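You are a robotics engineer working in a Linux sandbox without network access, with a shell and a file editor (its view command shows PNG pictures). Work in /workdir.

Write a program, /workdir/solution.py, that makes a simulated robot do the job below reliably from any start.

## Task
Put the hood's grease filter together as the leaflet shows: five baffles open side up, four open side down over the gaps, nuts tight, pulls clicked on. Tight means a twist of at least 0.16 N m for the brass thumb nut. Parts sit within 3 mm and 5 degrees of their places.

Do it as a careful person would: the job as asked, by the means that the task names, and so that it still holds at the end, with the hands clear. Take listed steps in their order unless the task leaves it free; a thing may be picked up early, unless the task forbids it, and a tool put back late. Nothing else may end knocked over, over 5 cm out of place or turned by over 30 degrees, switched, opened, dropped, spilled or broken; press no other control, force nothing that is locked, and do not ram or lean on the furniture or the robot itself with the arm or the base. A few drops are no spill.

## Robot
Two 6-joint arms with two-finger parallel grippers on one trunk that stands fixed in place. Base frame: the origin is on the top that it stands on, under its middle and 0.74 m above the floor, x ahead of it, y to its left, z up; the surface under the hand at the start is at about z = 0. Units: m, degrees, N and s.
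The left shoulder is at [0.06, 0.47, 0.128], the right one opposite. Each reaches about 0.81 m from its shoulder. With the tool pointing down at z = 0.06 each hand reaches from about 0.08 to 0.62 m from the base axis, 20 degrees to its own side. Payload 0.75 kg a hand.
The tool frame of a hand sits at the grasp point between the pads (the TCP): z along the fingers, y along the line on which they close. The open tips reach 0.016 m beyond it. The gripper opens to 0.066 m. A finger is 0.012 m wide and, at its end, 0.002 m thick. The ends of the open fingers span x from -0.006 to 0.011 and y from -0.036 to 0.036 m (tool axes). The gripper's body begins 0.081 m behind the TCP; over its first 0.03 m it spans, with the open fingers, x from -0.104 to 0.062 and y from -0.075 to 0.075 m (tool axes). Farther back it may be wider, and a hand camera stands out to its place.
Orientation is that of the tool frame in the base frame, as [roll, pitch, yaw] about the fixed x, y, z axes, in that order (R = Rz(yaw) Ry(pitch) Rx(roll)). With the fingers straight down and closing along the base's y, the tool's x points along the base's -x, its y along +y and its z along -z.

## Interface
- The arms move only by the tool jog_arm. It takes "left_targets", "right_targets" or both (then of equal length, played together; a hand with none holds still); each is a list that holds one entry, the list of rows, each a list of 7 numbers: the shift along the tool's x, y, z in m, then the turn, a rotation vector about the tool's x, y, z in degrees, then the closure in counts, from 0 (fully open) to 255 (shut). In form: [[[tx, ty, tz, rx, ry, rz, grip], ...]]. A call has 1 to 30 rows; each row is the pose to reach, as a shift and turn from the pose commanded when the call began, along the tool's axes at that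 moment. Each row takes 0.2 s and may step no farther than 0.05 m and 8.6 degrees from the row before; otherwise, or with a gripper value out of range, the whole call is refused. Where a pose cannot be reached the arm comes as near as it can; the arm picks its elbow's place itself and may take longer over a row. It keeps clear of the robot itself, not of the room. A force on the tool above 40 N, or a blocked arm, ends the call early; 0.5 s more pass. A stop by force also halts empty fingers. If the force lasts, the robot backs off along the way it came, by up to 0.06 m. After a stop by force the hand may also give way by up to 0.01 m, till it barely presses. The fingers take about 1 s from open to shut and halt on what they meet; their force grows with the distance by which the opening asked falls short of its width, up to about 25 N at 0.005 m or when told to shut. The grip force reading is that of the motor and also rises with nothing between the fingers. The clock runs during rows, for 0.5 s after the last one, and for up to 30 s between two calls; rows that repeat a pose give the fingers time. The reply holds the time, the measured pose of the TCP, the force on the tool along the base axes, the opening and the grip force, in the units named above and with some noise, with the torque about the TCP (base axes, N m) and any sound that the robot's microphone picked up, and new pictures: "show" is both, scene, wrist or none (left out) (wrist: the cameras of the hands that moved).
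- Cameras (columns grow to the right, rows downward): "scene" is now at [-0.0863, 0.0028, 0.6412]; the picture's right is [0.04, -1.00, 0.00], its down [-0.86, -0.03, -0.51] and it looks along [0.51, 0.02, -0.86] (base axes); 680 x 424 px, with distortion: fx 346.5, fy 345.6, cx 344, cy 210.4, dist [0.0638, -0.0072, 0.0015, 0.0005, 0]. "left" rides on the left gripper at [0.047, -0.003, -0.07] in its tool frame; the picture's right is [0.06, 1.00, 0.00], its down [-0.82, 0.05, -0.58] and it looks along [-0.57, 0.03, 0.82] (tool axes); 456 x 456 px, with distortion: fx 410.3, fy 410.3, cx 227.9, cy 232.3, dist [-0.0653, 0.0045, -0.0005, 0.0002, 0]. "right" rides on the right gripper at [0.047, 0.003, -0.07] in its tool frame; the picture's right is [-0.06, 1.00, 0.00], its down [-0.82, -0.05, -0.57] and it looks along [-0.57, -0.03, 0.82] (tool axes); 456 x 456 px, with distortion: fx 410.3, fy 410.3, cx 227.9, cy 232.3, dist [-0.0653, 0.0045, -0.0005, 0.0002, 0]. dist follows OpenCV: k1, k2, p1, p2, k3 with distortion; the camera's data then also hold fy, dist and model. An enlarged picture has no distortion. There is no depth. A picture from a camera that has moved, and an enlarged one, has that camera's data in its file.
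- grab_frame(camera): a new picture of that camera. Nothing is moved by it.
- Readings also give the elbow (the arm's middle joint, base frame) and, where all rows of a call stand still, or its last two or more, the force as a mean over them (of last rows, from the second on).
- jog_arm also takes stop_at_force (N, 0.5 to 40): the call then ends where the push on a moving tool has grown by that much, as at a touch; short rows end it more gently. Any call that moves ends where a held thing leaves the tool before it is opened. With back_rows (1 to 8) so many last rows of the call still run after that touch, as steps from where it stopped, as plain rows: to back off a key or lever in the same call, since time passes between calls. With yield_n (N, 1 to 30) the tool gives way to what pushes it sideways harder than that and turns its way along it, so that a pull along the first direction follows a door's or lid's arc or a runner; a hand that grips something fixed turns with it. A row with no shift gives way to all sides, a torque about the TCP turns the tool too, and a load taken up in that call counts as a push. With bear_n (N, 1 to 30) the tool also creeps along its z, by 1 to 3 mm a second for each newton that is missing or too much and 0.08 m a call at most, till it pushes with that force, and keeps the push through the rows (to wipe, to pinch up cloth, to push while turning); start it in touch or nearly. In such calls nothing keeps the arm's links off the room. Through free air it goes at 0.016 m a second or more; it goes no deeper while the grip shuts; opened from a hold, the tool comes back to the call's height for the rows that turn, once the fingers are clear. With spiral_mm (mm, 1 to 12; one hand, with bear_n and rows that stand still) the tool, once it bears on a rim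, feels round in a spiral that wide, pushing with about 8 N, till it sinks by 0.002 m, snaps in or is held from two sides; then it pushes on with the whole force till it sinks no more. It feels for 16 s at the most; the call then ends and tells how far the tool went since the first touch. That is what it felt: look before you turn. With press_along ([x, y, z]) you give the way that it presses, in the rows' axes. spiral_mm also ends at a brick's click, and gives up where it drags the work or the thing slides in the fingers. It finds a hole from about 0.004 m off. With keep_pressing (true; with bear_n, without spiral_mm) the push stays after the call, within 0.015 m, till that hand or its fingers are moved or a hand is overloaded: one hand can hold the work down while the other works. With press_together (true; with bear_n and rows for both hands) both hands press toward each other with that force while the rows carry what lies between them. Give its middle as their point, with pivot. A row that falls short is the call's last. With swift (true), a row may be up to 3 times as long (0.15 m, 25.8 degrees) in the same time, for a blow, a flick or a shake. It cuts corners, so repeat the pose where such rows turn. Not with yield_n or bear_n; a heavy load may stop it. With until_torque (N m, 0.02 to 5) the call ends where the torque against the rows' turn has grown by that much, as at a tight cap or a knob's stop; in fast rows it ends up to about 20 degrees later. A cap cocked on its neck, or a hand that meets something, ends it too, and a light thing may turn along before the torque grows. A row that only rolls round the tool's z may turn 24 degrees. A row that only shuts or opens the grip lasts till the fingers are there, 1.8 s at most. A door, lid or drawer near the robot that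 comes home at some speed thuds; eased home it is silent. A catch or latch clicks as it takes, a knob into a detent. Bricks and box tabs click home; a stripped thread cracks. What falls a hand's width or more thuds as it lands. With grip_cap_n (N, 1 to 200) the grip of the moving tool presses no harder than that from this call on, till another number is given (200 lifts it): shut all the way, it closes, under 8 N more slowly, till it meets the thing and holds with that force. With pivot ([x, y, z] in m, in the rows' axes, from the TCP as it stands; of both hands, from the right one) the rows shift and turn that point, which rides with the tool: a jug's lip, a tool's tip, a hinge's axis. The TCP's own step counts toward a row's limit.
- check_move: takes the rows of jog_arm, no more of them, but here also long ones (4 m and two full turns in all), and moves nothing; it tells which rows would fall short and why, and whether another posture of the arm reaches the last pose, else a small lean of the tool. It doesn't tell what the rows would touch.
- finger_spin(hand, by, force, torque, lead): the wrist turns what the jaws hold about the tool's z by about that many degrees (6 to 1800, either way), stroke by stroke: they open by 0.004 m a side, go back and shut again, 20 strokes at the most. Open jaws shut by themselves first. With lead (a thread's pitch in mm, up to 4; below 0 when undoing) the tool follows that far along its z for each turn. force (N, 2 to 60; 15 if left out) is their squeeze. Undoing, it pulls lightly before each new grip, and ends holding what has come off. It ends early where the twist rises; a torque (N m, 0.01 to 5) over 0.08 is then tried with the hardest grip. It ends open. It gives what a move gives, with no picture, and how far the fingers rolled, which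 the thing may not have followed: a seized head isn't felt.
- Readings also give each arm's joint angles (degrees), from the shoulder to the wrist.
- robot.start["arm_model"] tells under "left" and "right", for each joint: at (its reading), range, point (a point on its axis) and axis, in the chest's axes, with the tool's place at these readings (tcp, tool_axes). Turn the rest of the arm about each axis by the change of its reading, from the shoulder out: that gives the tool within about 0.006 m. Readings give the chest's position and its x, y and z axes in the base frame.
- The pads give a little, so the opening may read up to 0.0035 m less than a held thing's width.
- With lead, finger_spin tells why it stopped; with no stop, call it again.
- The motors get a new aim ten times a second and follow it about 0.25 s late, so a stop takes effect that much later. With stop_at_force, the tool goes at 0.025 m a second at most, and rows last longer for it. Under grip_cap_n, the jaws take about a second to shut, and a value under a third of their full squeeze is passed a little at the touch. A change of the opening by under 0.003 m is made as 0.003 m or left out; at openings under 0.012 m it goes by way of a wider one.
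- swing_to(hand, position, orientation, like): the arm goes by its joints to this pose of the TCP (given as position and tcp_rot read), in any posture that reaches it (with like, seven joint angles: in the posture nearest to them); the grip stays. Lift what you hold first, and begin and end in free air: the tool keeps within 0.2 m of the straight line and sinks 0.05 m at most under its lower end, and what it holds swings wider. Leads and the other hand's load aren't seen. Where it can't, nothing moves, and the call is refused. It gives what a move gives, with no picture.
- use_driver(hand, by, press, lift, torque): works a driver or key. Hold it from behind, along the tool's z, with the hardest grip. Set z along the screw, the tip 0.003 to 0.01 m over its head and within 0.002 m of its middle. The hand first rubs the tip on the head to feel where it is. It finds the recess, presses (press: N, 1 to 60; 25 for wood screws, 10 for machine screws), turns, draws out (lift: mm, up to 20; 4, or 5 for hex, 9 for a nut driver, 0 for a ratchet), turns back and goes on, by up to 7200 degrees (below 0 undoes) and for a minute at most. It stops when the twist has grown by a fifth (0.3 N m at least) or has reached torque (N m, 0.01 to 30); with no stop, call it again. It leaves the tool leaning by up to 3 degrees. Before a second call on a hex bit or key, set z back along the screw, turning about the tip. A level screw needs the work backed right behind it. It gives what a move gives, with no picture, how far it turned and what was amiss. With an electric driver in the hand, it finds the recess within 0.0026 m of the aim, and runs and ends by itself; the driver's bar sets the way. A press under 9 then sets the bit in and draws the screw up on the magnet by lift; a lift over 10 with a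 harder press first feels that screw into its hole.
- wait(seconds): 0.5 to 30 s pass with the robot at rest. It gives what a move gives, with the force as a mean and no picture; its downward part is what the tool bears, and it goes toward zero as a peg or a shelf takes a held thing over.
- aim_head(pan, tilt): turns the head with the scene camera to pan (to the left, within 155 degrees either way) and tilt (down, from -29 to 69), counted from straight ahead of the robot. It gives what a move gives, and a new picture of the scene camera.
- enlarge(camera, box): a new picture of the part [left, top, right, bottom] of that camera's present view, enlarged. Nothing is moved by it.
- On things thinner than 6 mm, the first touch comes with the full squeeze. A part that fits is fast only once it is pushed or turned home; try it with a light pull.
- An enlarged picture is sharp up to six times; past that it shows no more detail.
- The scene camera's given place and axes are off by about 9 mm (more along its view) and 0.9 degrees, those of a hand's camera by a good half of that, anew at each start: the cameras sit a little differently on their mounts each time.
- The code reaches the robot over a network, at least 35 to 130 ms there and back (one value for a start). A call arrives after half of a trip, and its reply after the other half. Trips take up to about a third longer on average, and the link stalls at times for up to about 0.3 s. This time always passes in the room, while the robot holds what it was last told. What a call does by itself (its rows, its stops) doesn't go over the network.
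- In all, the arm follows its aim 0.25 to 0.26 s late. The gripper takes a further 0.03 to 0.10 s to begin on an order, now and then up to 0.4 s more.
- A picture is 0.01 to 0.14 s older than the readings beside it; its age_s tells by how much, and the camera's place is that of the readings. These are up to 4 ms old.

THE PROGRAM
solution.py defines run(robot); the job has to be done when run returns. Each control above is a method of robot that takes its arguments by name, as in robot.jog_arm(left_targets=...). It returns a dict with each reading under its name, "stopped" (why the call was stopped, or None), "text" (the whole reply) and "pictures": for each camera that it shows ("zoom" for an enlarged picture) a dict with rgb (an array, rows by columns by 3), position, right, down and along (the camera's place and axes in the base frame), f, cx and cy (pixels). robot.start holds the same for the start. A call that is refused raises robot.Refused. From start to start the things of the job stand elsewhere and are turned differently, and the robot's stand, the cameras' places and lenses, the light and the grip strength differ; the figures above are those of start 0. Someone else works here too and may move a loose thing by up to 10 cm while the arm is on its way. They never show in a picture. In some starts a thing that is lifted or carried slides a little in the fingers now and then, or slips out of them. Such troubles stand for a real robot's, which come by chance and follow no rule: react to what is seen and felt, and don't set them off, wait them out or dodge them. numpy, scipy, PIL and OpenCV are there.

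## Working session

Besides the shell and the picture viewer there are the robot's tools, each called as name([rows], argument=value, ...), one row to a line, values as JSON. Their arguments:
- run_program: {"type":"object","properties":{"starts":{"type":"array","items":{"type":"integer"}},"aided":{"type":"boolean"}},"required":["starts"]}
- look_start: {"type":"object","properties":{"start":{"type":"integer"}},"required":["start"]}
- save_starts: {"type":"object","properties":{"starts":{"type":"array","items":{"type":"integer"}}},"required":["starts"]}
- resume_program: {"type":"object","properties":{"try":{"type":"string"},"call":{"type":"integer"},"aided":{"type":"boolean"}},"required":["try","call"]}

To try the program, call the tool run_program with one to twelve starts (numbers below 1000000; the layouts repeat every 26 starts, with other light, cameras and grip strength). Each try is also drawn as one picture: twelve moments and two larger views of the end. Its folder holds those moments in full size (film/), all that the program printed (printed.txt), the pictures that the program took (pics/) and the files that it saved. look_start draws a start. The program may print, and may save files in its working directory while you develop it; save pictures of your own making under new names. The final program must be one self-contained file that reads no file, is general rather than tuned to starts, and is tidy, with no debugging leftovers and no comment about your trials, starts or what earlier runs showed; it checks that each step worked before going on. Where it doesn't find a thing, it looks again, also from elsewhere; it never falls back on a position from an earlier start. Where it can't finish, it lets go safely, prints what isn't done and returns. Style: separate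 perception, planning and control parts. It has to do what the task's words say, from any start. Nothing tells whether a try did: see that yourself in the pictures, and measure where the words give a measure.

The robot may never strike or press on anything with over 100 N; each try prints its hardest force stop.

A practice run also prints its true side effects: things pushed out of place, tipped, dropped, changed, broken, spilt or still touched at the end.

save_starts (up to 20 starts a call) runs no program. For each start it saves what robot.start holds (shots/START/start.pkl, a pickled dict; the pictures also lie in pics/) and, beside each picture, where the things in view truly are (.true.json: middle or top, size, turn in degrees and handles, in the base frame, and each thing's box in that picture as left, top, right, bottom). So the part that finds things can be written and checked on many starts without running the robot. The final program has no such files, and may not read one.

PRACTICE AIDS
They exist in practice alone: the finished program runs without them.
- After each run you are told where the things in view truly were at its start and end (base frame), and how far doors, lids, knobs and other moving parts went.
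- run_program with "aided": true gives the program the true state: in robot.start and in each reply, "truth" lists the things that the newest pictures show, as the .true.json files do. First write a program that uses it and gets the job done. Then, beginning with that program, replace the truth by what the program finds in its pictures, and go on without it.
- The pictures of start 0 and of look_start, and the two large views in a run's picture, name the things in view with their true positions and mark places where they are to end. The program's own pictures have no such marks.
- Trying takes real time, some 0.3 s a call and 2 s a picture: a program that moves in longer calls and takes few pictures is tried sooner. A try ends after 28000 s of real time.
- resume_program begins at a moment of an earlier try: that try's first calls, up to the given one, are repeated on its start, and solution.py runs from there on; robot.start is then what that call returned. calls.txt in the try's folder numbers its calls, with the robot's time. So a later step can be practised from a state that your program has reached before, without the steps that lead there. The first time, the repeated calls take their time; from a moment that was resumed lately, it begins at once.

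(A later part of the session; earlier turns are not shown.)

View /workdir/dev/a.png

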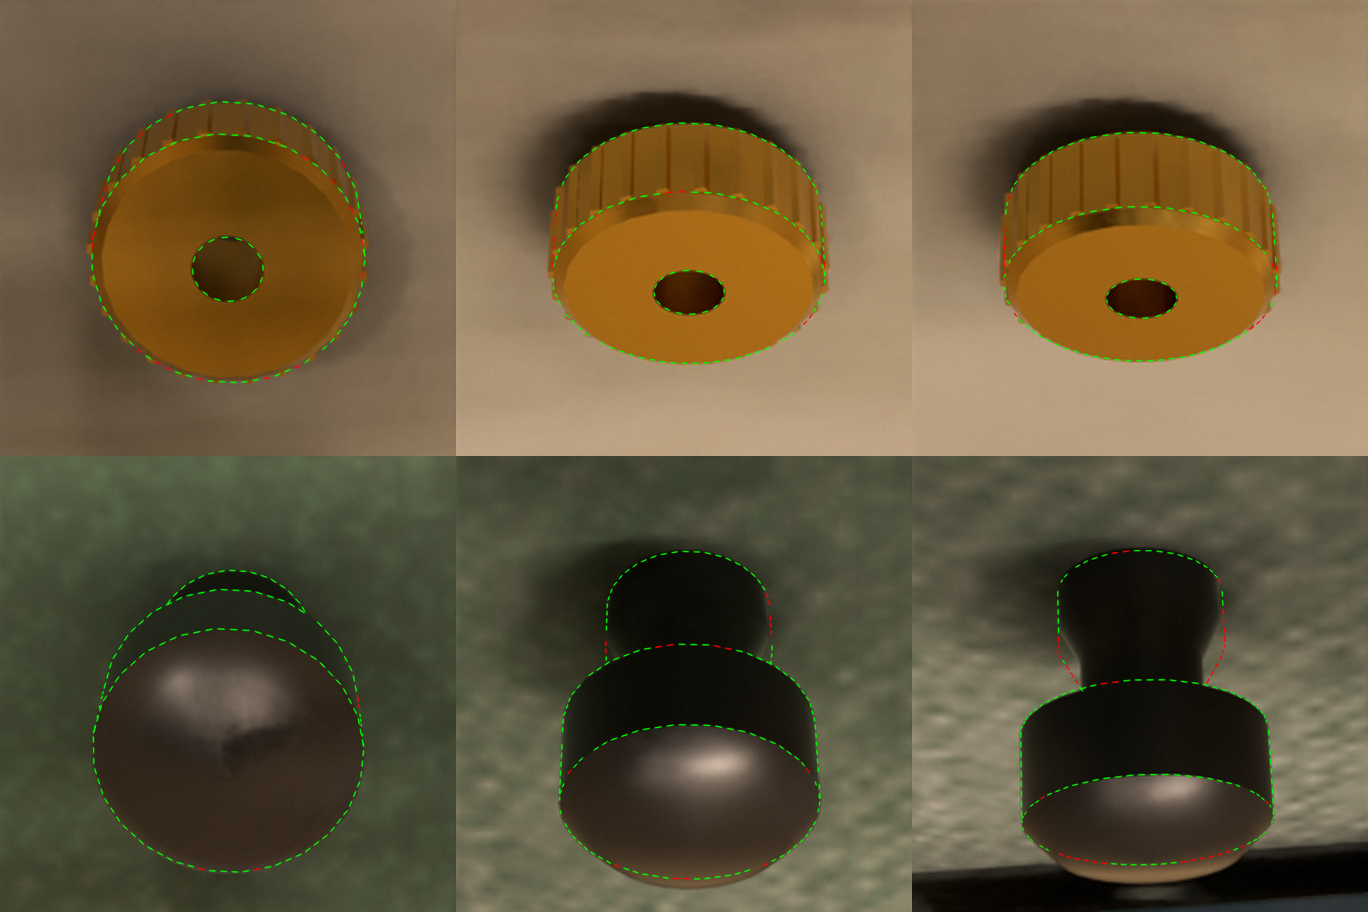

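```bash
cd /workdir && ls -la . src dev runs
```

```text
.:
total 40
drwxr-xr-x  8 agent agent 4096 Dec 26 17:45 .
drwxr-xr-x 22 root  root  4096 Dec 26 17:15 ..
drwxr-xr-x  3 agent agent 4096 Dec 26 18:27 dev
drwxr-xr-x  2 agent agent 4096 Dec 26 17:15 pics
drwxr-xr-x 12 agent agent 4096 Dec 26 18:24 runs
drwxr-xr-x 28 agent agent 4096 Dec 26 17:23 shots
-rw-r--r--  1 agent agent 3186 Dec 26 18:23 solution.py
drwxr-xr-x  2 agent agent 4096 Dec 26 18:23 src
drwxr-xr-x  3 agent agent 4096 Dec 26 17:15 start0

dev:
total 12732
drwxr-xr-x 3 agent agent    4096 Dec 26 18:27 .
drwxr-xr-x 8 agent agent    4096 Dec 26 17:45 ..
drwxr-xr-x 2 agent agent    4096 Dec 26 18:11 __pycache__
-rw-r--r-- 1 agent agent 1034741 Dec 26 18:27 a.png
-rw-r--r-- 1 agent agent    3463 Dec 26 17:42 armfit.py
-rw-r--r-- 1 agent agent    1873 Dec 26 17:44 armfit2.py
-rw-r--r-- 1 agent agent 1477557 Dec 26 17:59 b.png
-rw-r--r-- 1 agent agent    2391 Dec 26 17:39 cad.py
-rw-r--r-- 1 agent agent    2176 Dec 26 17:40 cad2.py
-rw-r--r-- 1 agent agent    2358 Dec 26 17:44 cad3.py
-rw-r--r-- 1 agent agent    2853 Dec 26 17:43 cad4.py
-rw-r--r-- 1 agent agent    3272 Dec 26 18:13 exp9.py
-rw-r--r-- 1 agent agent     694 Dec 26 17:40 fing.py
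-rw-r--r-- 1 agent agent     904 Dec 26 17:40 fing2.py
-rw-r--r-- 1 agent agent    2501 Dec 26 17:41 fing3.py
-rw-r--r-- 1 agent agent    3031 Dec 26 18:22 fing4.py
-rw-r--r-- 1 agent agent     657 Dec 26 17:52 fr.py
-rw-r--r-- 1 agent agent    2013 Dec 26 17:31 lib0.py
-rw-r--r-- 1 agent agent    2790 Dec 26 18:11 load.py
-rw-r--r-- 1 agent agent 2333485 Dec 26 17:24 m0.png
-rw-r--r-- 1 agent agent 2447122 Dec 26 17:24 m12.png
-rw-r--r-- 1 agent agent 2381546 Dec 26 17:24 m18.png
-rw-r--r-- 1 agent agent  890603 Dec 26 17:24 m24.png
-rw-r--r-- 1 agent agent 2322072 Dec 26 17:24 m6.png
-rw-r--r-- 1 agent agent    1146 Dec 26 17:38 meas0.py
-rw-r--r-- 1 agent agent     330 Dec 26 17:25 mm.py
-rw-r--r-- 1 agent agent     745 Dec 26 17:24 mont.py
-rw-r--r-- 1 agent agent     457 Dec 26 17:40 mounts.pkl
-rw-r--r-- 1 agent agent     149 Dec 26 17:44 p.json
-rw-r--r-- 1 agent agent   32034 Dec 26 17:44 poses.pkl
-rw-r--r-- 1 agent agent    2506 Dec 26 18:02 reg.py
-rw-r--r-- 1 agent agent     685 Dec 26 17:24 summ.py
-rw-r--r-- 1 agent agent     556 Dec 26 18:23 t1.py
-rw-r--r-- 1 agent agent    1467 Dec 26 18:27 t2.py

runs:
total 48
drwxr-xr-x 12 agent agent 4096 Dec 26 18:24 .
drwxr-xr-x  8 agent agent 4096 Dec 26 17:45 ..
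drwxr-xr-x  3 agent agent 4096 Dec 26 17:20 002_start1
drwxr-xr-x  4 agent agent 4096 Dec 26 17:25 004_start1
drwxr-xr-x  4 agent agent 4096 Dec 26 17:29 005_start0
drwxr-xr-x  4 agent agent 4096 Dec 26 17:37 006_start0
drwxr-xr-x  4 agent agent 4096 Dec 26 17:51 007_start0
drwxr-xr-x  4 agent agent 4096 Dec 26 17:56 008_start0
drwxr-xr-x  5 agent agent 4096 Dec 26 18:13 009_start0
drwxr-xr-x  4 agent agent 4096 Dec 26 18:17 010_start0
drwxr-xr-x  4 agent agent 4096 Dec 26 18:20 011_start0
drwxr-xr-x  5 agent agent 4096 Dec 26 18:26 012_start0

src:
total 56
drwxr-xr-x 2 agent agent 4096 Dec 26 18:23 .
drwxr-xr-x 8 agent agent 4096 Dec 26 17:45 ..
-rw-r--r-- 1 agent agent 7019 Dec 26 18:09 a_geometry.py
-rw-r--r-- 1 agent agent 5657 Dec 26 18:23 b_models.py
-rw-r--r-- 1 agent agent 9594 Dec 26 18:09 c_fit.py
-rw-r--r-- 1 agent agent 7258 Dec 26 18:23 d_belief.py
-rw-r--r-- 1 agent agent 3468 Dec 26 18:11 e_eyes.py
-rw-r--r-- 1 agent agent 5187 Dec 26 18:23 g_arm.py
```

```bash
cd /workdir && cat src/a_geometry.py src/b_models.py
```

```text
"""Assembles the cooker hood's grease filter with two arms.

The file has five parts: geometry, part models, perception, control and planning.
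Lengths are in metres, angles in radians unless a name says otherwise, and a pose is a 4 x 4 matrix.
"""
import functools
import itertools
import math

import cv2
import numpy as np
from scipy.optimize import least_squares, linear_sum_assignment
from scipy.spatial import ConvexHull
from scipy.spatial.transform import Rotation

MM = 0.001
DEG = math.pi / 180
X, Y, Z = np.eye(3)
SIDES = ("left", "right")


# ======================================================================================
# Geometry
# ======================================================================================

def rot(vector):
    """Rotation matrix of a rotation vector."""
    return cv2.Rodrigues(np.asarray(vector, float))[0]


def rotvec(matrix):
    return Rotation.from_matrix(matrix[:3, :3]).as_rotvec()


def pose(position=(0, 0, 0), rotation=None):
    result = np.eye(4)
    result[:3, 3] = position
    if rotation is not None:
        result[:3, :3] = rotation[:3, :3]
    return result


def shift(x=0.0, y=0.0, z=0.0):
    return pose((x, y, z))


def turn(axis, angle):
    return pose(rotation=rot(np.asarray(axis) * angle))


def flat(x, y, z, yaw):
    return pose((x, y, z), rot(Z * yaw))


def inv(t):
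    return pose(-t[:3, :3].T @ t[:3, 3], t[:3, :3].T)


def nudge(six):
    """The small pose given by a shift and a rotation vector."""
    return pose(six[:3], rot(six[3:6]))


def offset(t):
    """Shift and rotation vector of a pose."""
    return np.r_[t[:3, 3], rotvec(t)]


def moved(t, six):
    """The pose shifted and turned about its own origin, along the world's axes."""
    return pose(t[:3, 3] + six[:3], rot(six[3:6]) @ t[:3, :3])


def gap(start, end):
    """What `moved` needs to get from one pose to the other."""
    return np.r_[end[:3, 3] - start[:3, 3], rotvec(end[:3, :3] @ start[:3, :3].T)]


def between(start, end, share):
    return moved(start, gap(start, end) * share)


def carry(t, points):
    return np.asarray(points, float) @ t[:3, :3].T + t[:3, 3]


def norm(vector):
    return float(np.linalg.norm(vector))


def unit(vector):
    return np.asarray(vector, float) / norm(vector)


def wrap(angle, period=2 * math.pi):
    return (angle + period / 2) % period - period / 2


def heading(t):
    """Direction of a pose's x axis, seen from above."""
    return math.atan2(t[1, 0], t[0, 0])


def spread(shift_mm, turn_deg):
    """Six standard deviations; each argument is one number or three."""
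    return np.r_[np.ones(3) * shift_mm * MM, np.ones(3) * turn_deg * DEG]


def box(x, y, z):
    return np.array(list(itertools.product(x, y, z)), float)


def lathe(profile, x=0.0, y=0.0, sides=24):
    """Corners of an upright round body with the given (radius, height) rings."""
    angles = np.arange(sides) * 2 * math.pi / sides
    return np.array([[x + r * math.cos(a), y + r * math.sin(a), z] for r, z in profile for a in angles])


class Shape:
    """A union of convex solids (given by their corners, in mm), with points sampled along its edges."""

    def __init__(self, solids, holes=(), step=2.0):
        hulls = [ConvexHull(np.asarray(corners) * MM) for corners in solids]
        self.corners = np.vstack([hull.points[hull.vertices] for hull in hulls])
        faces = [np.unique(hull.equations.round(7), axis=0) for hull in hulls]
        self.planes = np.vstack(faces)
        self.first_plane = np.cumsum([0] + [len(f) for f in faces[:-1]])
        edges = [edge for hull in hulls for edge in self._hull_edges(hull, step * MM)]
        edges += [self._hole_edge(*hole) for hole in holes]
        points, tangents, side_a, side_b, kind = (np.concatenate(column) for column in zip(*edges))
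        edge = np.concatenate([np.full(len(e[0]), i) for i, e in enumerate(edges)])
        keep = (kind == self.RIM) | self._on_outline(points, tangents, kind)
        self.points, self.tangents, self.kind, self.edge = points[keep], tangents[keep], kind[keep], edge[keep]
        self.side_a, self.side_b = side_a[keep], side_b[keep]

    CREASE, ROUND, RIM = 0, 1, 2

    def _hull_edges(self, hull, step):
        for i, (triangle, neighbours) in enumerate(zip(hull.simplices, hull.neighbors)):
            for k, j in enumerate(neighbours):
                a, b = hull.equations[i, :3], hull.equations[j, :3]
                if j < i or a @ b > 0.9999:
                    continue
                start, end = hull.points[np.delete(triangle, k)]
                count = max(1, round(norm(end - start) / step))
                points = start + np.outer((np.arange(count) + 0.5) / count, end - start)
                kind = self.ROUND if a @ b > math.cos(32 * DEG) else self.CREASE
                yield (points, *(np.tile(v, (count, 1)) for v in (unit(end - start), a, b)), np.full(count, kind))

    def _hole_edge(self, x, y, z, radius, facing):
        angles = np.arange(16) * math.pi / 8
        tangents = np.c_[-np.sin(angles), np.cos(angles), np.zeros(16)]
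        normals = np.tile(Z * facing, (16, 1))
        return lathe([(radius, z)], x, y, 16) * MM, tangents, normals, normals, np.full(16, self.RIM)

    def _on_outline(self, points, tangents, kind):
        """False where an edge of one solid is buried in the union or lies in one of its faces."""
        u = np.cross(tangents, unit([0.31, 0.57, 0.76]))
        u /= np.linalg.norm(u, axis=1, keepdims=True)
        v = np.cross(tangents, u)
        angles = np.arange(12) * math.pi / 6 + 0.05
        filled = sum((self.distance(points + 0.1 * MM * (u * math.cos(a) + v * math.sin(a))) < 0).astype(int)
                     for a in angles)
        return np.where(kind == self.ROUND, filled <= 6, (filled != 6) & (filled < 12))

    def distance(self, points):
        """A lower bound of the distance from the surface; negative inside."""
        heights = points @ self.planes[:, :3].T + self.planes[:, 3]
        return np.maximum.reduceat(heights, self.first_plane, axis=1).min(axis=1)

    def hides(self, eye, points, margin=-0.12 * MM):
        """Whether the shape, grown by the margin, lies between the eye and each point."""
        at_eye = self.planes[:, :3] @ eye + self.planes[:, 3] - margin
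        slope = (points - eye) @ self.planes[:, :3].T
        slope[np.abs(slope) < 1e-12] = 1e-12
        crossing = -at_eye / slope
        enter = np.maximum.reduceat(np.where(slope < 0, crossing, 0.0), self.first_plane, axis=1)
        leave = np.minimum.reduceat(np.where(slope > 0, crossing, 1.0), self.first_plane, axis=1)
        return (np.maximum(enter, 0.0) < np.minimum(leave, 1.0)).any(axis=1)

    def facing(self, eye):
        """Indices of the edge points that can show to an eye, before hiding is considered."""
        towards = eye - self.points
        a, b = (towards * self.side_a).sum(axis=1) > 0, (towards * self.side_b).sum(axis=1) > 0
        return np.flatnonzero(np.where(self.kind == self.ROUND, a != b, a | b))
# ======================================================================================
# Models of the parts and of the robot
# ======================================================================================

def frame_solids():
    """The frame, with its origin on the table under its middle and x along the baffles."""
    for s in (1, -1):
        yield box((s * 106.7, s * 136), (-144, 144), (0, 28))
        yield box((-106.7, 106.7), (s * 126.2, s * 144), (0, 28))
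        yield box((s * 89, s * 106.7), (-126.2, 126.2), (0, 4))
        yield lathe([(3, 28), (3, 38)], 0, s * 135, 16)
        for y in (-100, 100):
            yield lathe([(3, 28), (3, 49)], s * 121, y, 16)
        for k in range(-4, 5):
            y, foot = 24 * k, 21.7 if k % 2 else 4
            yield np.vstack([box((s * 99, s * 106.7), (y - 2.75, y + 2.75), (foot, 25)),
                             box((s * 100.5, s * 106.7), (y - 1.2, y + 1.2), (28.1,))])
            if k % 2:
                yield box((s * 91, s * 106.7), (y - 5.8, y + 5.8), (4, foot))


def baffle_solids():
    """A baffle with its open side up: two walls and a web with a notch in each end."""
    yield box((-97.3, 97.3), (-3.3, 3.3), (-7, -6.5))
    for s in (1, -1):
        yield box((-105, 105), (s * 15.5, s * 16), (-7, 7))
        yield box((-105, 105), (s * 3.3, s * 15.5), (-7, -6.5))


FRAME = Shape(frame_solids())
BAFFLE = Shape(baffle_solids())
BAR = Shape([box((-144, 144), (-18, 18), (-3, 3))],
            holes=[(x, 0, 3 * face, 3.35, face) for x in (-100, 100) for face in (1, -1)])
NUT = Shape([lathe([(13, -3.5), (13, 6.5)]), lathe([(8, -6.5), (8, -3.5)])], holes=[(0, 0, 6.5, 3.3, 1)])
PULL = Shape([lathe([(12, 1), (12, 14)]), lathe([(7.5, -14), (7.5, 1)])])

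GRIPPER = Shape([box((-32, 32), (-75, 75), (-115, -81)), box((-126, -32), (-25, 25), (-150, -81)),
                 box((32, 62), (-15, 15), (-110, -58)), box((-35, 35), (-35, 35), (-235, -115))], step=12)
LINK = Shape([box((-32, 32), (-28, 28), (0, 300))], step=30)
FINGER_TIP = 16 * MM
FINGER_MIDDLE = 4 * MM
FULL_OPENING = 66 * MM


@functools.cache
def fingers(opening_mm):
    sections = ((16, (-1.3, 9.2), (0, 1.5)), (-50, (-25.5, 25), (6.8, 25)), (-81, (-25.5, 28), (10, 34)))
    return Shape([[(x, s * (opening_mm / 2 + y), z) for z, xs, ys in sections for x in xs for y in ys]
                  for s in (1, -1)], step=8)


@functools.cache
def finger_faces(opening_mm):
    """The outlines of the fingers' inner faces, which the hand's own camera sees."""
    corners = ((-1.3, -0.1, 16), (9.2, -0.1, 16), (20.3, 7, -50), (-25.5, 6.7, -50))
    return Shape([[(x, s * (opening_mm / 2 + y), z) for x, y, z in corners] for s in (1, -1)])


class Linkage:
    """An arm's geometry. Its joints are waist, shoulder, elbow, forearm roll, wrist pitch and wrist roll."""

    UPPER_ARM, FOREARM, HAND = 0.3059, 0.3, 0.2
    WAIST_INWARD, WAIST_OUTWARD, STRAIGHTEST = 75.5 * DEG, 63.5 * DEG, 16 * DEG

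    def __init__(self, shoulder):
        self.shoulder = np.asarray(shoulder, float)
        self.outward = math.copysign(1, shoulder[1])
        waist = sorted([self.outward * self.WAIST_OUTWARD, -self.outward * self.WAIST_INWARD])
        self.lowest = np.r_[waist[0], -88 * DEG, self.STRAIGHTEST, np.radians([-170, 14, -172])]
        self.highest = np.r_[waist[1], np.radians([78, 162, 170, 122, 172])]

    def links(self, joints):
        """Poses of the upper arm at the shoulder, the forearm at the elbow, and the tool."""
        waist, shoulder, elbow, twist, pitch, roll = joints
        upper = rot(Z * waist) @ rot(Y * shoulder)
        fore = upper @ rot(Y * elbow)
        hand = fore @ rot(Z * twist) @ rot(Y * pitch) @ rot(Z * roll)
        middle = self.shoulder + self.UPPER_ARM * upper[:, 2]
        return (pose(self.shoulder, upper), pose(middle, fore),
                pose(middle + self.FOREARM * fore[:, 2] + self.HAND * hand[:, 2], hand))

    def tool(self, joints):
        return self.links(joints)[2]

    def solve(self, tool):
        """Joint angles for a tool pose, with the elbow up; the elbow comes out straight if it is too far."""
        x, y, z = tool[:3, 3] - self.HAND * tool[:3, 2] - self.shoulder
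        a, b = self.UPPER_ARM, self.FOREARM
        waist = math.atan2(y, x)
        elbow = math.acos(np.clip((x * x + y * y + z * z - a * a - b * b) / (2 * a * b), -1, 1))
        shoulder = math.atan2(math.hypot(x, y), z) - math.atan2(b * math.sin(elbow), a + b * math.cos(elbow))
        m = (rot(Z * waist) @ rot(Y * (shoulder + elbow))).T @ tool[:3, :3]
        return np.array([waist, shoulder, elbow, math.atan2(m[1, 2], m[0, 2]),
                         math.acos(np.clip(m[2, 2], -1, 1)), math.atan2(m[2, 1], -m[2, 0])])

    def allows(self, joints, margin=0.0):
        return bool((joints > self.lowest + margin).all() and (joints < self.highest - margin).all())

    def weight_torques(self, joints, load):
        """What the arm's own weight and a load at the fingers (kg) ask of each joint, in N m."""
        upper, fore, tool = self.links(joints)
        elbow, tip = fore[:3, 3], tool[:3, 3]
        wrist = tip - self.HAND * tool[:3, 2]
        masses = [(0.8, (self.shoulder + elbow) / 2), (0.9, (elbow + wrist) / 2), (0.9, (wrist + tip) / 2), (load, tip)]
        pitch_axis = fore[:3, :3] @ rot(Z * joints[3]) @ Y
        axes = [(self.shoulder, upper[:3, 1], 0), (elbow, upper[:3, 1], 1), (wrist, fore[:3, 2], 2), (wrist, pitch_axis, 2)]
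        torques = [sum(9.81 * mass * np.cross(Z, centre - point) @ axis for mass, centre in masses[first:])
                   for point, axis, first in axes]
        return np.r_[0.0, torques, 0.0]
```

```bash
cd /workdir && cat src/c_fit.py src/d_belief.py
```

```text
# ======================================================================================
# Perception: fitting shapes to pictures
# ======================================================================================

class View:
    """One picture with its lens and the camera pose that the robot reports for it."""

    def __init__(self, picture):
        self.rgb = np.ascontiguousarray(picture["rgb"])
        self.size = np.array(self.rgb.shape[1::-1])
        self.focal = np.array([picture["f"], picture.get("fy", picture["f"])], float)
        self.centre = np.array([picture["cx"], picture["cy"]], float) - 0.5
        self.lens = np.array(picture.get("dist", np.zeros(5)), float)
        axes = np.c_[picture["right"], picture["down"], picture["along"]]
        self.reported = pose(picture["position"], Rotation.from_matrix(axes).as_matrix())
        self.log = np.log(self.rgb.astype(np.float32) + 20.0)
        self._maps = {}

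    def project(self, points):
        """Pixels of points given in the camera's axes."""
        xy = points[:, :2] / np.maximum(points[:, 2:], 1e-3)
        if self.lens.any():
            k1, k2, p1, p2, _ = self.lens
            x, y = np.clip(xy, -2.0, 2.0).T
            r2 = x * x + y * y
            radial = 1 + k1 * r2 + k2 * r2 * r2
            xy = np.c_[x * radial + 2 * p1 * x * y + p2 * (r2 + 2 * x * x),
                       y * radial + 2 * p2 * x * y + p1 * (r2 + 2 * y * y)]
        return xy * self.focal + self.centre

    def rays(self, pixels):
        """Directions, in the camera's axes, of the given pixels."""
        matrix = np.array([[self.focal[0], 0, self.centre[0]], [0, self.focal[1], self.centre[1]], [0, 0, 1]])
        xy = cv2.undistortPoints(np.asarray(pixels, float).reshape(-1, 1, 2), matrix, self.lens).reshape(-1, 2)
        return np.c_[xy, np.ones(len(xy))]

    def contains(self, pixels, border=3):
        return ((pixels >= border) & (pixels <= self.size - 1 - border)).all(axis=1)

    def edge_map(self, blur):
        """Edge strength between 0 and 1, as a vector at twice the angle of the edge's normal."""
        if 0 not in self._maps:
            smooth = cv2.GaussianBlur(self.log, (0, 0), 0.9)
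            gx, gy = (cv2.Sobel(smooth, cv2.CV_32F, dx, 1 - dx, scale=0.125) for dx in (1, 0))
            xx, yy, xy = (cv2.GaussianBlur((a * b).mean(axis=2), (0, 0), 0.9)
                          for a, b in ((gx, gx), (gy, gy), (gx, gy)))
            floor = 4 * float(np.median(xx + yy)) + 0.012 ** 2
            self._maps[0] = np.dstack([xx - yy, 2 * xy]) / (xx + yy + floor)[..., None]
        if blur not in self._maps:
            self._maps[blur] = cv2.GaussianBlur(self._maps[0], (0, 0), blur)
        return self._maps[blur]

    def edge_profiles(self, pixels, normals, reach):
        """Strength of steps and thin lines across each pixel, at half-pixel offsets along its normal."""
        across = np.arange(-reach - 3, reach + 3.1, 0.5)
        along = np.array([-2.0, -1.0, 0.0, 1.0, 2.0])
        grid = (pixels[:, None, None] + across[None, None, :, None] * normals[:, None, None]
                + along[None, :, None, None] * (normals[:, ::-1] * [-1, 1])[:, None, None])
        grid = grid.reshape(len(pixels), -1, 2).astype(np.float32)
        values = cv2.remap(self.log, grid, None, cv2.INTER_LINEAR, borderMode=cv2.BORDER_REPLICATE)
        values = values.reshape(len(pixels), len(along), -1, 3).mean(axis=1)
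        s = np.arange(-3, 3.1, 0.5) / 0.9
        odd, even = s * np.exp(-s * s / 2), (1 - s * s) * np.exp(-s * s / 2)
        even -= even.mean()
        windows = np.lib.stride_tricks.sliding_window_view(values, len(s), axis=1)
        energy = (windows @ odd) ** 2 + 0.8 * (windows @ even) ** 2
        return across[6:-6], np.sqrt(energy.mean(axis=2)) / odd.clip(0).sum()


class Fit:
    """Lays the edges of a shape on a picture.

    `place` gives the shape's pose in the camera's axes from six unknowns of zero mean and unit deviation, and
    `blockers` gives from them the (shape, pose, margin) of whatever may hide it. `support` is the share of the
    edges that were found, and `extent` tells how much of the shape was in sight.
    """

    MOST_POINTS = 500

    def __init__(self, view, shape, place, blockers):
        self.view, self.shape, self.place, self.blockers = view, shape, place, blockers
        self.unknowns, self.information = np.zeros(6), np.zeros((6, 6))
        self.support = self.extent = 0.0
        if self._choose() and self._search() and self._choose():
            for reach in (5, 4, 3, 2, 2, 2):
                self._refine(reach)

    def _choose(self):
        """Picks the edge points that should be visible, and tells whether there are enough."""
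        shape, view, in_camera = self.shape, self.view, self.place(self.unknowns)
        eye = inv(in_camera)[:3, 3]
        index = shape.facing(eye)
        points = carry(in_camera, shape.points[index])
        pixels = view.project(points)
        ahead = view.project(points + MM * shape.tangents[index] @ in_camera[:3, :3].T) - pixels
        good = view.contains(pixels) & (points[:, 2] > 0.02)
        good &= np.linalg.norm(ahead, axis=1) > 0.3 * MM * view.focal[0] / np.maximum(points[:, 2], 0.02)
        cells = np.c_[pixels // 5, np.arctan2(ahead[:, 1], ahead[:, 0]) % math.pi // 0.8, shape.edge[index]][good]
        index = index[good][np.unique(cells, axis=0, return_index=True)[1]]
        index = np.random.default_rng(0).permutation(index)[:3 * self.MOST_POINTS]
        index = index[~shape.hides(eye, shape.points[index])]
        for other, placed, margin in self.blockers(self.unknowns):
            to_other = inv(placed)
            index = index[~other.hides(to_other[:3, 3], carry(to_other @ in_camera, shape.points[index]), margin)]
        self.chosen = index[:self.MOST_POINTS]
        edges = shape.edge[self.chosen]
        self.weight = np.bincount(edges, minlength=1)[edges] ** -0.4
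        self.extent = float(self.weight.sum())
        return len(self.chosen) >= 6

    def pixels(self, unknowns, ahead=0.0):
        points = self.shape.points[self.chosen] + ahead * self.shape.tangents[self.chosen]
        return self.view.project(carry(self.place(unknowns), points))

    def _linearise(self):
        """Pixels of the chosen points, their edge normals, and how the pixels move with the unknowns."""
        pixels = self.pixels(self.unknowns)
        along = self.pixels(self.unknowns, 0.1 * MM) - pixels
        normals = along[:, ::-1] * [-1, 1] / (np.linalg.norm(along, axis=1, keepdims=True) + 1e-12)
        slopes = np.stack([self.pixels(self.unknowns + step) - pixels for step in np.eye(6) * 0.01], axis=2) / 0.01
        return pixels, normals, slopes

    def _search(self, tries=1200):
        """Coarse to fine random search for the place where most edge points meet edges of their direction."""
        random = np.random.default_rng(1)
        pixels, normals, slopes = self._linearise()
        nx, ny = normals.T
        direction = (np.c_[nx * nx - ny * ny, 2 * nx * ny] * self.weight[:, None] / self.extent).astype(np.float32)
        slopes = slopes.reshape(-1, 6)
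        gains, modes = np.linalg.eigh(2 * slopes.T @ slopes / len(slopes))
        gains = np.sqrt(gains.clip(1e-9))

        def scores(steps, blur):
            grid = (pixels.ravel() + steps @ slopes.T).astype(np.float32).reshape(len(steps), -1, 2)
            found = cv2.remap(self.view.edge_map(blur), grid, None, cv2.INTER_LINEAR).reshape(len(steps), -1)
            return found @ direction.ravel() * max(1.0, blur / 2) - 0.004 * (steps ** 2).sum(axis=1)

        steps = np.vstack([np.zeros(6), random.normal(size=(2 * tries, 6))])
        for blur in [b for b in (14, 9, 6, 4, 4, 2.5, 2.5) if b < 0.45 * gains.max()] + [1.5, 1.5, 1.0]:
            best = steps[np.argsort(-scores(steps, blur))[:tries // 20]]
            parents = best[(len(best) * random.random(tries) ** 2).astype(int)]
            scale = np.minimum(0.6, blur / gains) * random.uniform(0.2, 1.1, (tries, 1))
            steps = np.vstack([best, parents + (random.normal(size=parents.shape) * scale) @ modes.T])
        self.unknowns = steps[np.argmax(scores(steps, 1.0))]
        return True

    def _refine(self, reach):
        """One robust least-squares step towards the nearest strong edges."""
        pixels, normals, slopes = self._linearise()
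        offsets, strength = self.view.edge_profiles(pixels, normals, reach + 1)
        middle = strength[:, 1:-1]
        peak = (middle >= strength[:, :-2]) & (middle > strength[:, 2:])
        merit = peak * middle / (middle + 0.08) * np.exp(-0.5 * (offsets[1:-1] / (0.7 * reach)) ** 2)
        row, best = np.arange(len(pixels)), merit.argmax(axis=1)
        before, at, after = (strength[row, best + k] for k in range(3))
        misses = offsets[best + 1] + 0.25 * ((before - after) / (before - 2 * at + after - 1e-9)).clip(-1, 1)
        weights = self.weight * peak[row, best] * at ** 2 / (at ** 2 + 0.045 ** 2) * self.view.contains(pixels, 1)
        self.found = weights * (np.abs(misses) < 1.6) / self.weight
        self.support = float(self.found @ self.weight / self.extent)
        rows, step = np.einsum("ni,nik->nk", normals, slopes), np.zeros(6)
        for _ in range(4):
            robust = weights / (1 + ((misses - rows @ step) / (0.45 * reach)) ** 2) / 1.3 ** 2
            self.information = rows.T @ (rows * robust[:, None])
            step = np.linalg.solve(self.information + np.eye(6), rows.T @ (robust * misses) - self.unknowns)
        self.unknowns = self.unknowns + step
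# ======================================================================================
# Perception: what the robot believes about itself and the things
# ======================================================================================

class Belief:
    """A Kalman filter over the small errors of every calibration and pose, kept in blocks of six."""

    def __init__(self):
        self.mean, self.covariance = np.zeros(0), np.zeros((0, 0))

    def add(self, deviations):
        block = np.arange(6) + len(self.mean)
        self.mean, self.covariance = np.pad(self.mean, (0, 6)), np.pad(self.covariance, (0, 6))
        self.loosen(block, deviations)
        return block

    def loosen(self, block, deviations):
        self.covariance[block, block] += deviations ** 2

    def fade(self, block, keep, deviations):
        """Keeps a share of what is known of a block and replaces the rest by fresh uncertainty."""
        self.mean[block] *= keep
        self.covariance[block] *= keep
        self.covariance[:, block] *= keep
        self.loosen(block, deviations * math.sqrt(1 - keep ** 2))

    def modes(self, body, other):
        """The six independent changes of the state that make up the doubt about one body's pose in another's axes."""
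        index = np.union1d(body.unknowns, other.unknowns)
        back = inv(inv(other.pose()) @ body.pose())
        slopes = np.zeros((6, len(self.mean)))
        for i in index:
            state = self.mean.copy()
            state[i] += 1e-5
            slopes[:, i] = offset(back @ inv(other.pose(state)) @ body.pose(state)) * [1, 1, 1, 0.1, 0.1, 0.1] / 1e-5
        variances, directions = np.linalg.eigh(slopes @ self.covariance @ slopes.T)
        return self.covariance @ slopes.T @ directions / np.sqrt(variances.clip(1e-14))

    def fit(self, view, camera, body, shape, blockers):
        """Fits a body's shape to a picture, within the present doubt.

        `blockers` gives, for a state, the (shape, pose, margin) of whatever may hide the body.
        """
        modes = self.modes(body, camera)

        def place(unknowns):
            state = self.mean + modes @ unknowns
            return inv(camera.pose(state)) @ body.pose(state)

        def in_the_way(unknowns):
            state = self.mean + modes @ unknowns
            to_camera = inv(camera.pose(state))
            return [(other, to_camera @ placed, margin) for other, placed, margin in blockers(state)]

        fit = Fit(view, shape, place, in_the_way)
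        fit.modes = modes
        return fit

    def accept(self, fit):
        self.mean = self.mean + fit.modes @ fit.unknowns
        self.covariance -= fit.modes @ (np.eye(6) - np.linalg.inv(np.eye(6) + fit.information)) @ fit.modes.T


class Body:
    """Something whose pose, on a parent or in the room, is known up to one block of the belief."""

    def __init__(self, belief, parent, nominal, deviations):
        self.belief, self.parent, self.nominal = belief, parent, nominal
        self.block = belief.add(deviations)

    def put(self, parent, nominal, deviations):
        """Starts afresh from a pose in the parent's axes."""
        self.parent, self.nominal = parent, nominal
        self.belief.fade(self.block, 0.0, deviations)

    def loosen(self, deviations):
        self.belief.loosen(self.block, deviations)

    @property
    def unknowns(self):
        return np.r_[self.block, self.parent.unknowns] if self.parent else self.block

    def local(self, state=None):
        return self.nominal @ nudge((self.belief.mean if state is None else state)[self.block])

    def pose(self, state=None):
        return self.parent.pose(state) @ self.local(state) if self.parent else self.local(state)


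class Hand:
    """Where an arm's tool truly is, given what its motors read: the arm's base, its joints' zeros and its
    camera all sit a little off, and some slack changes with the posture."""

    SLACK = np.radians([0.07, 0.08, 0.08, 0.15, 0.15, 0.15])

    def __init__(self, belief, side, start):
        self.belief, self.side = belief, side
        shoulder = np.add(start["chest position"], start["arm_model"][side]["point"][1])
        self.linkage = Linkage(shoulder)
        self.base = Body(belief, None, pose(shoulder), spread(5, 0.4))
        self.zeros = belief.add(np.radians([1.5, 1.5, 1.5, 3.5, 2.5, 3.5]))
        self.slack = belief.add(self.SLACK)
        self.camera = Body(belief, self, np.eye(4), spread((3, 3, 6), 0.35))
        self.unknowns = np.r_[self.base.block, self.zeros, self.slack]
        self.mounts = []
        self.joints = None
        self.read(start)

    def read(self, reply):
        """Takes over the readings of a reply."""
        angles = Rotation.from_euler("xyz", reply[self.side + "_tcp_rot"], degrees=True)
        self.reading = pose(reply[self.side + "_position"], angles.as_matrix())
        self.opening = reply[self.side + "_gripper_width"]
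        self._move_to(self.linkage.solve(self.reading))

    def read_view(self, view):
        """Takes the posture from the pose that came with the hand's picture, which is finer than the reading."""
        self.mounts.append(offset(inv(self.reading) @ view.reported))
        self.camera.nominal = nudge(np.median(self.mounts, axis=0))
        self._move_to(self.linkage.solve(view.reported @ inv(self.camera.nominal)))

    def _move_to(self, joints):
        if self.joints is not None:
            self.belief.fade(self.slack, math.exp(-norm(joints - self.joints) / (40 * DEG)), self.SLACK)
        self.joints = joints

    def _stand(self, state):
        return self.base.pose(state) @ pose(-self.linkage.shoulder)

    def links(self, joints, state=None):
        """True poses of the upper arm, the forearm and the tool at these readings."""
        state = self.belief.mean if state is None else state
        stand = self._stand(state)
        return [stand @ link for link in self.linkage.links(joints + state[self.zeros] + state[self.slack])]

    def pose(self, state=None):
        return self.links(self.joints, state)[2]

    def solids(self, joints, state=None):
        """The (shape, pose) of the arm's pieces, with the fingers first."""
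        upper, fore, tool = self.links(joints, state)
        return [(fingers(round(self.opening / MM)), tool), (GRIPPER, tool), (LINK, fore), (LINK, upper)]

    def joints_for(self, target):
        """The readings at which the tool truly has this pose, whether or not the arm can take them."""
        state = self.belief.mean
        joints = self.linkage.solve(inv(self._stand(state)) @ target)
        if joints[2] == 0:
            return joints
        return joints - state[self.zeros] - state[self.slack]

    def reaches(self, target, margin=0.0):
        return self.linkage.allows(self.joints_for(target), margin)

    def leaned(self, target):
        """The pose, leaning towards the shoulder as far as is needed to reach its position."""
        axis = unit(np.cross(-target[:3, 2], self.linkage.shoulder - target[:3, 3]))
        for angle in np.arange(0, 60, 0.25) * DEG:
            result = moved(target, np.r_[0, 0, 0, axis * angle])
            if self.joints_for(result)[2] > Linkage.STRAIGHTEST:
                break
        return result
```

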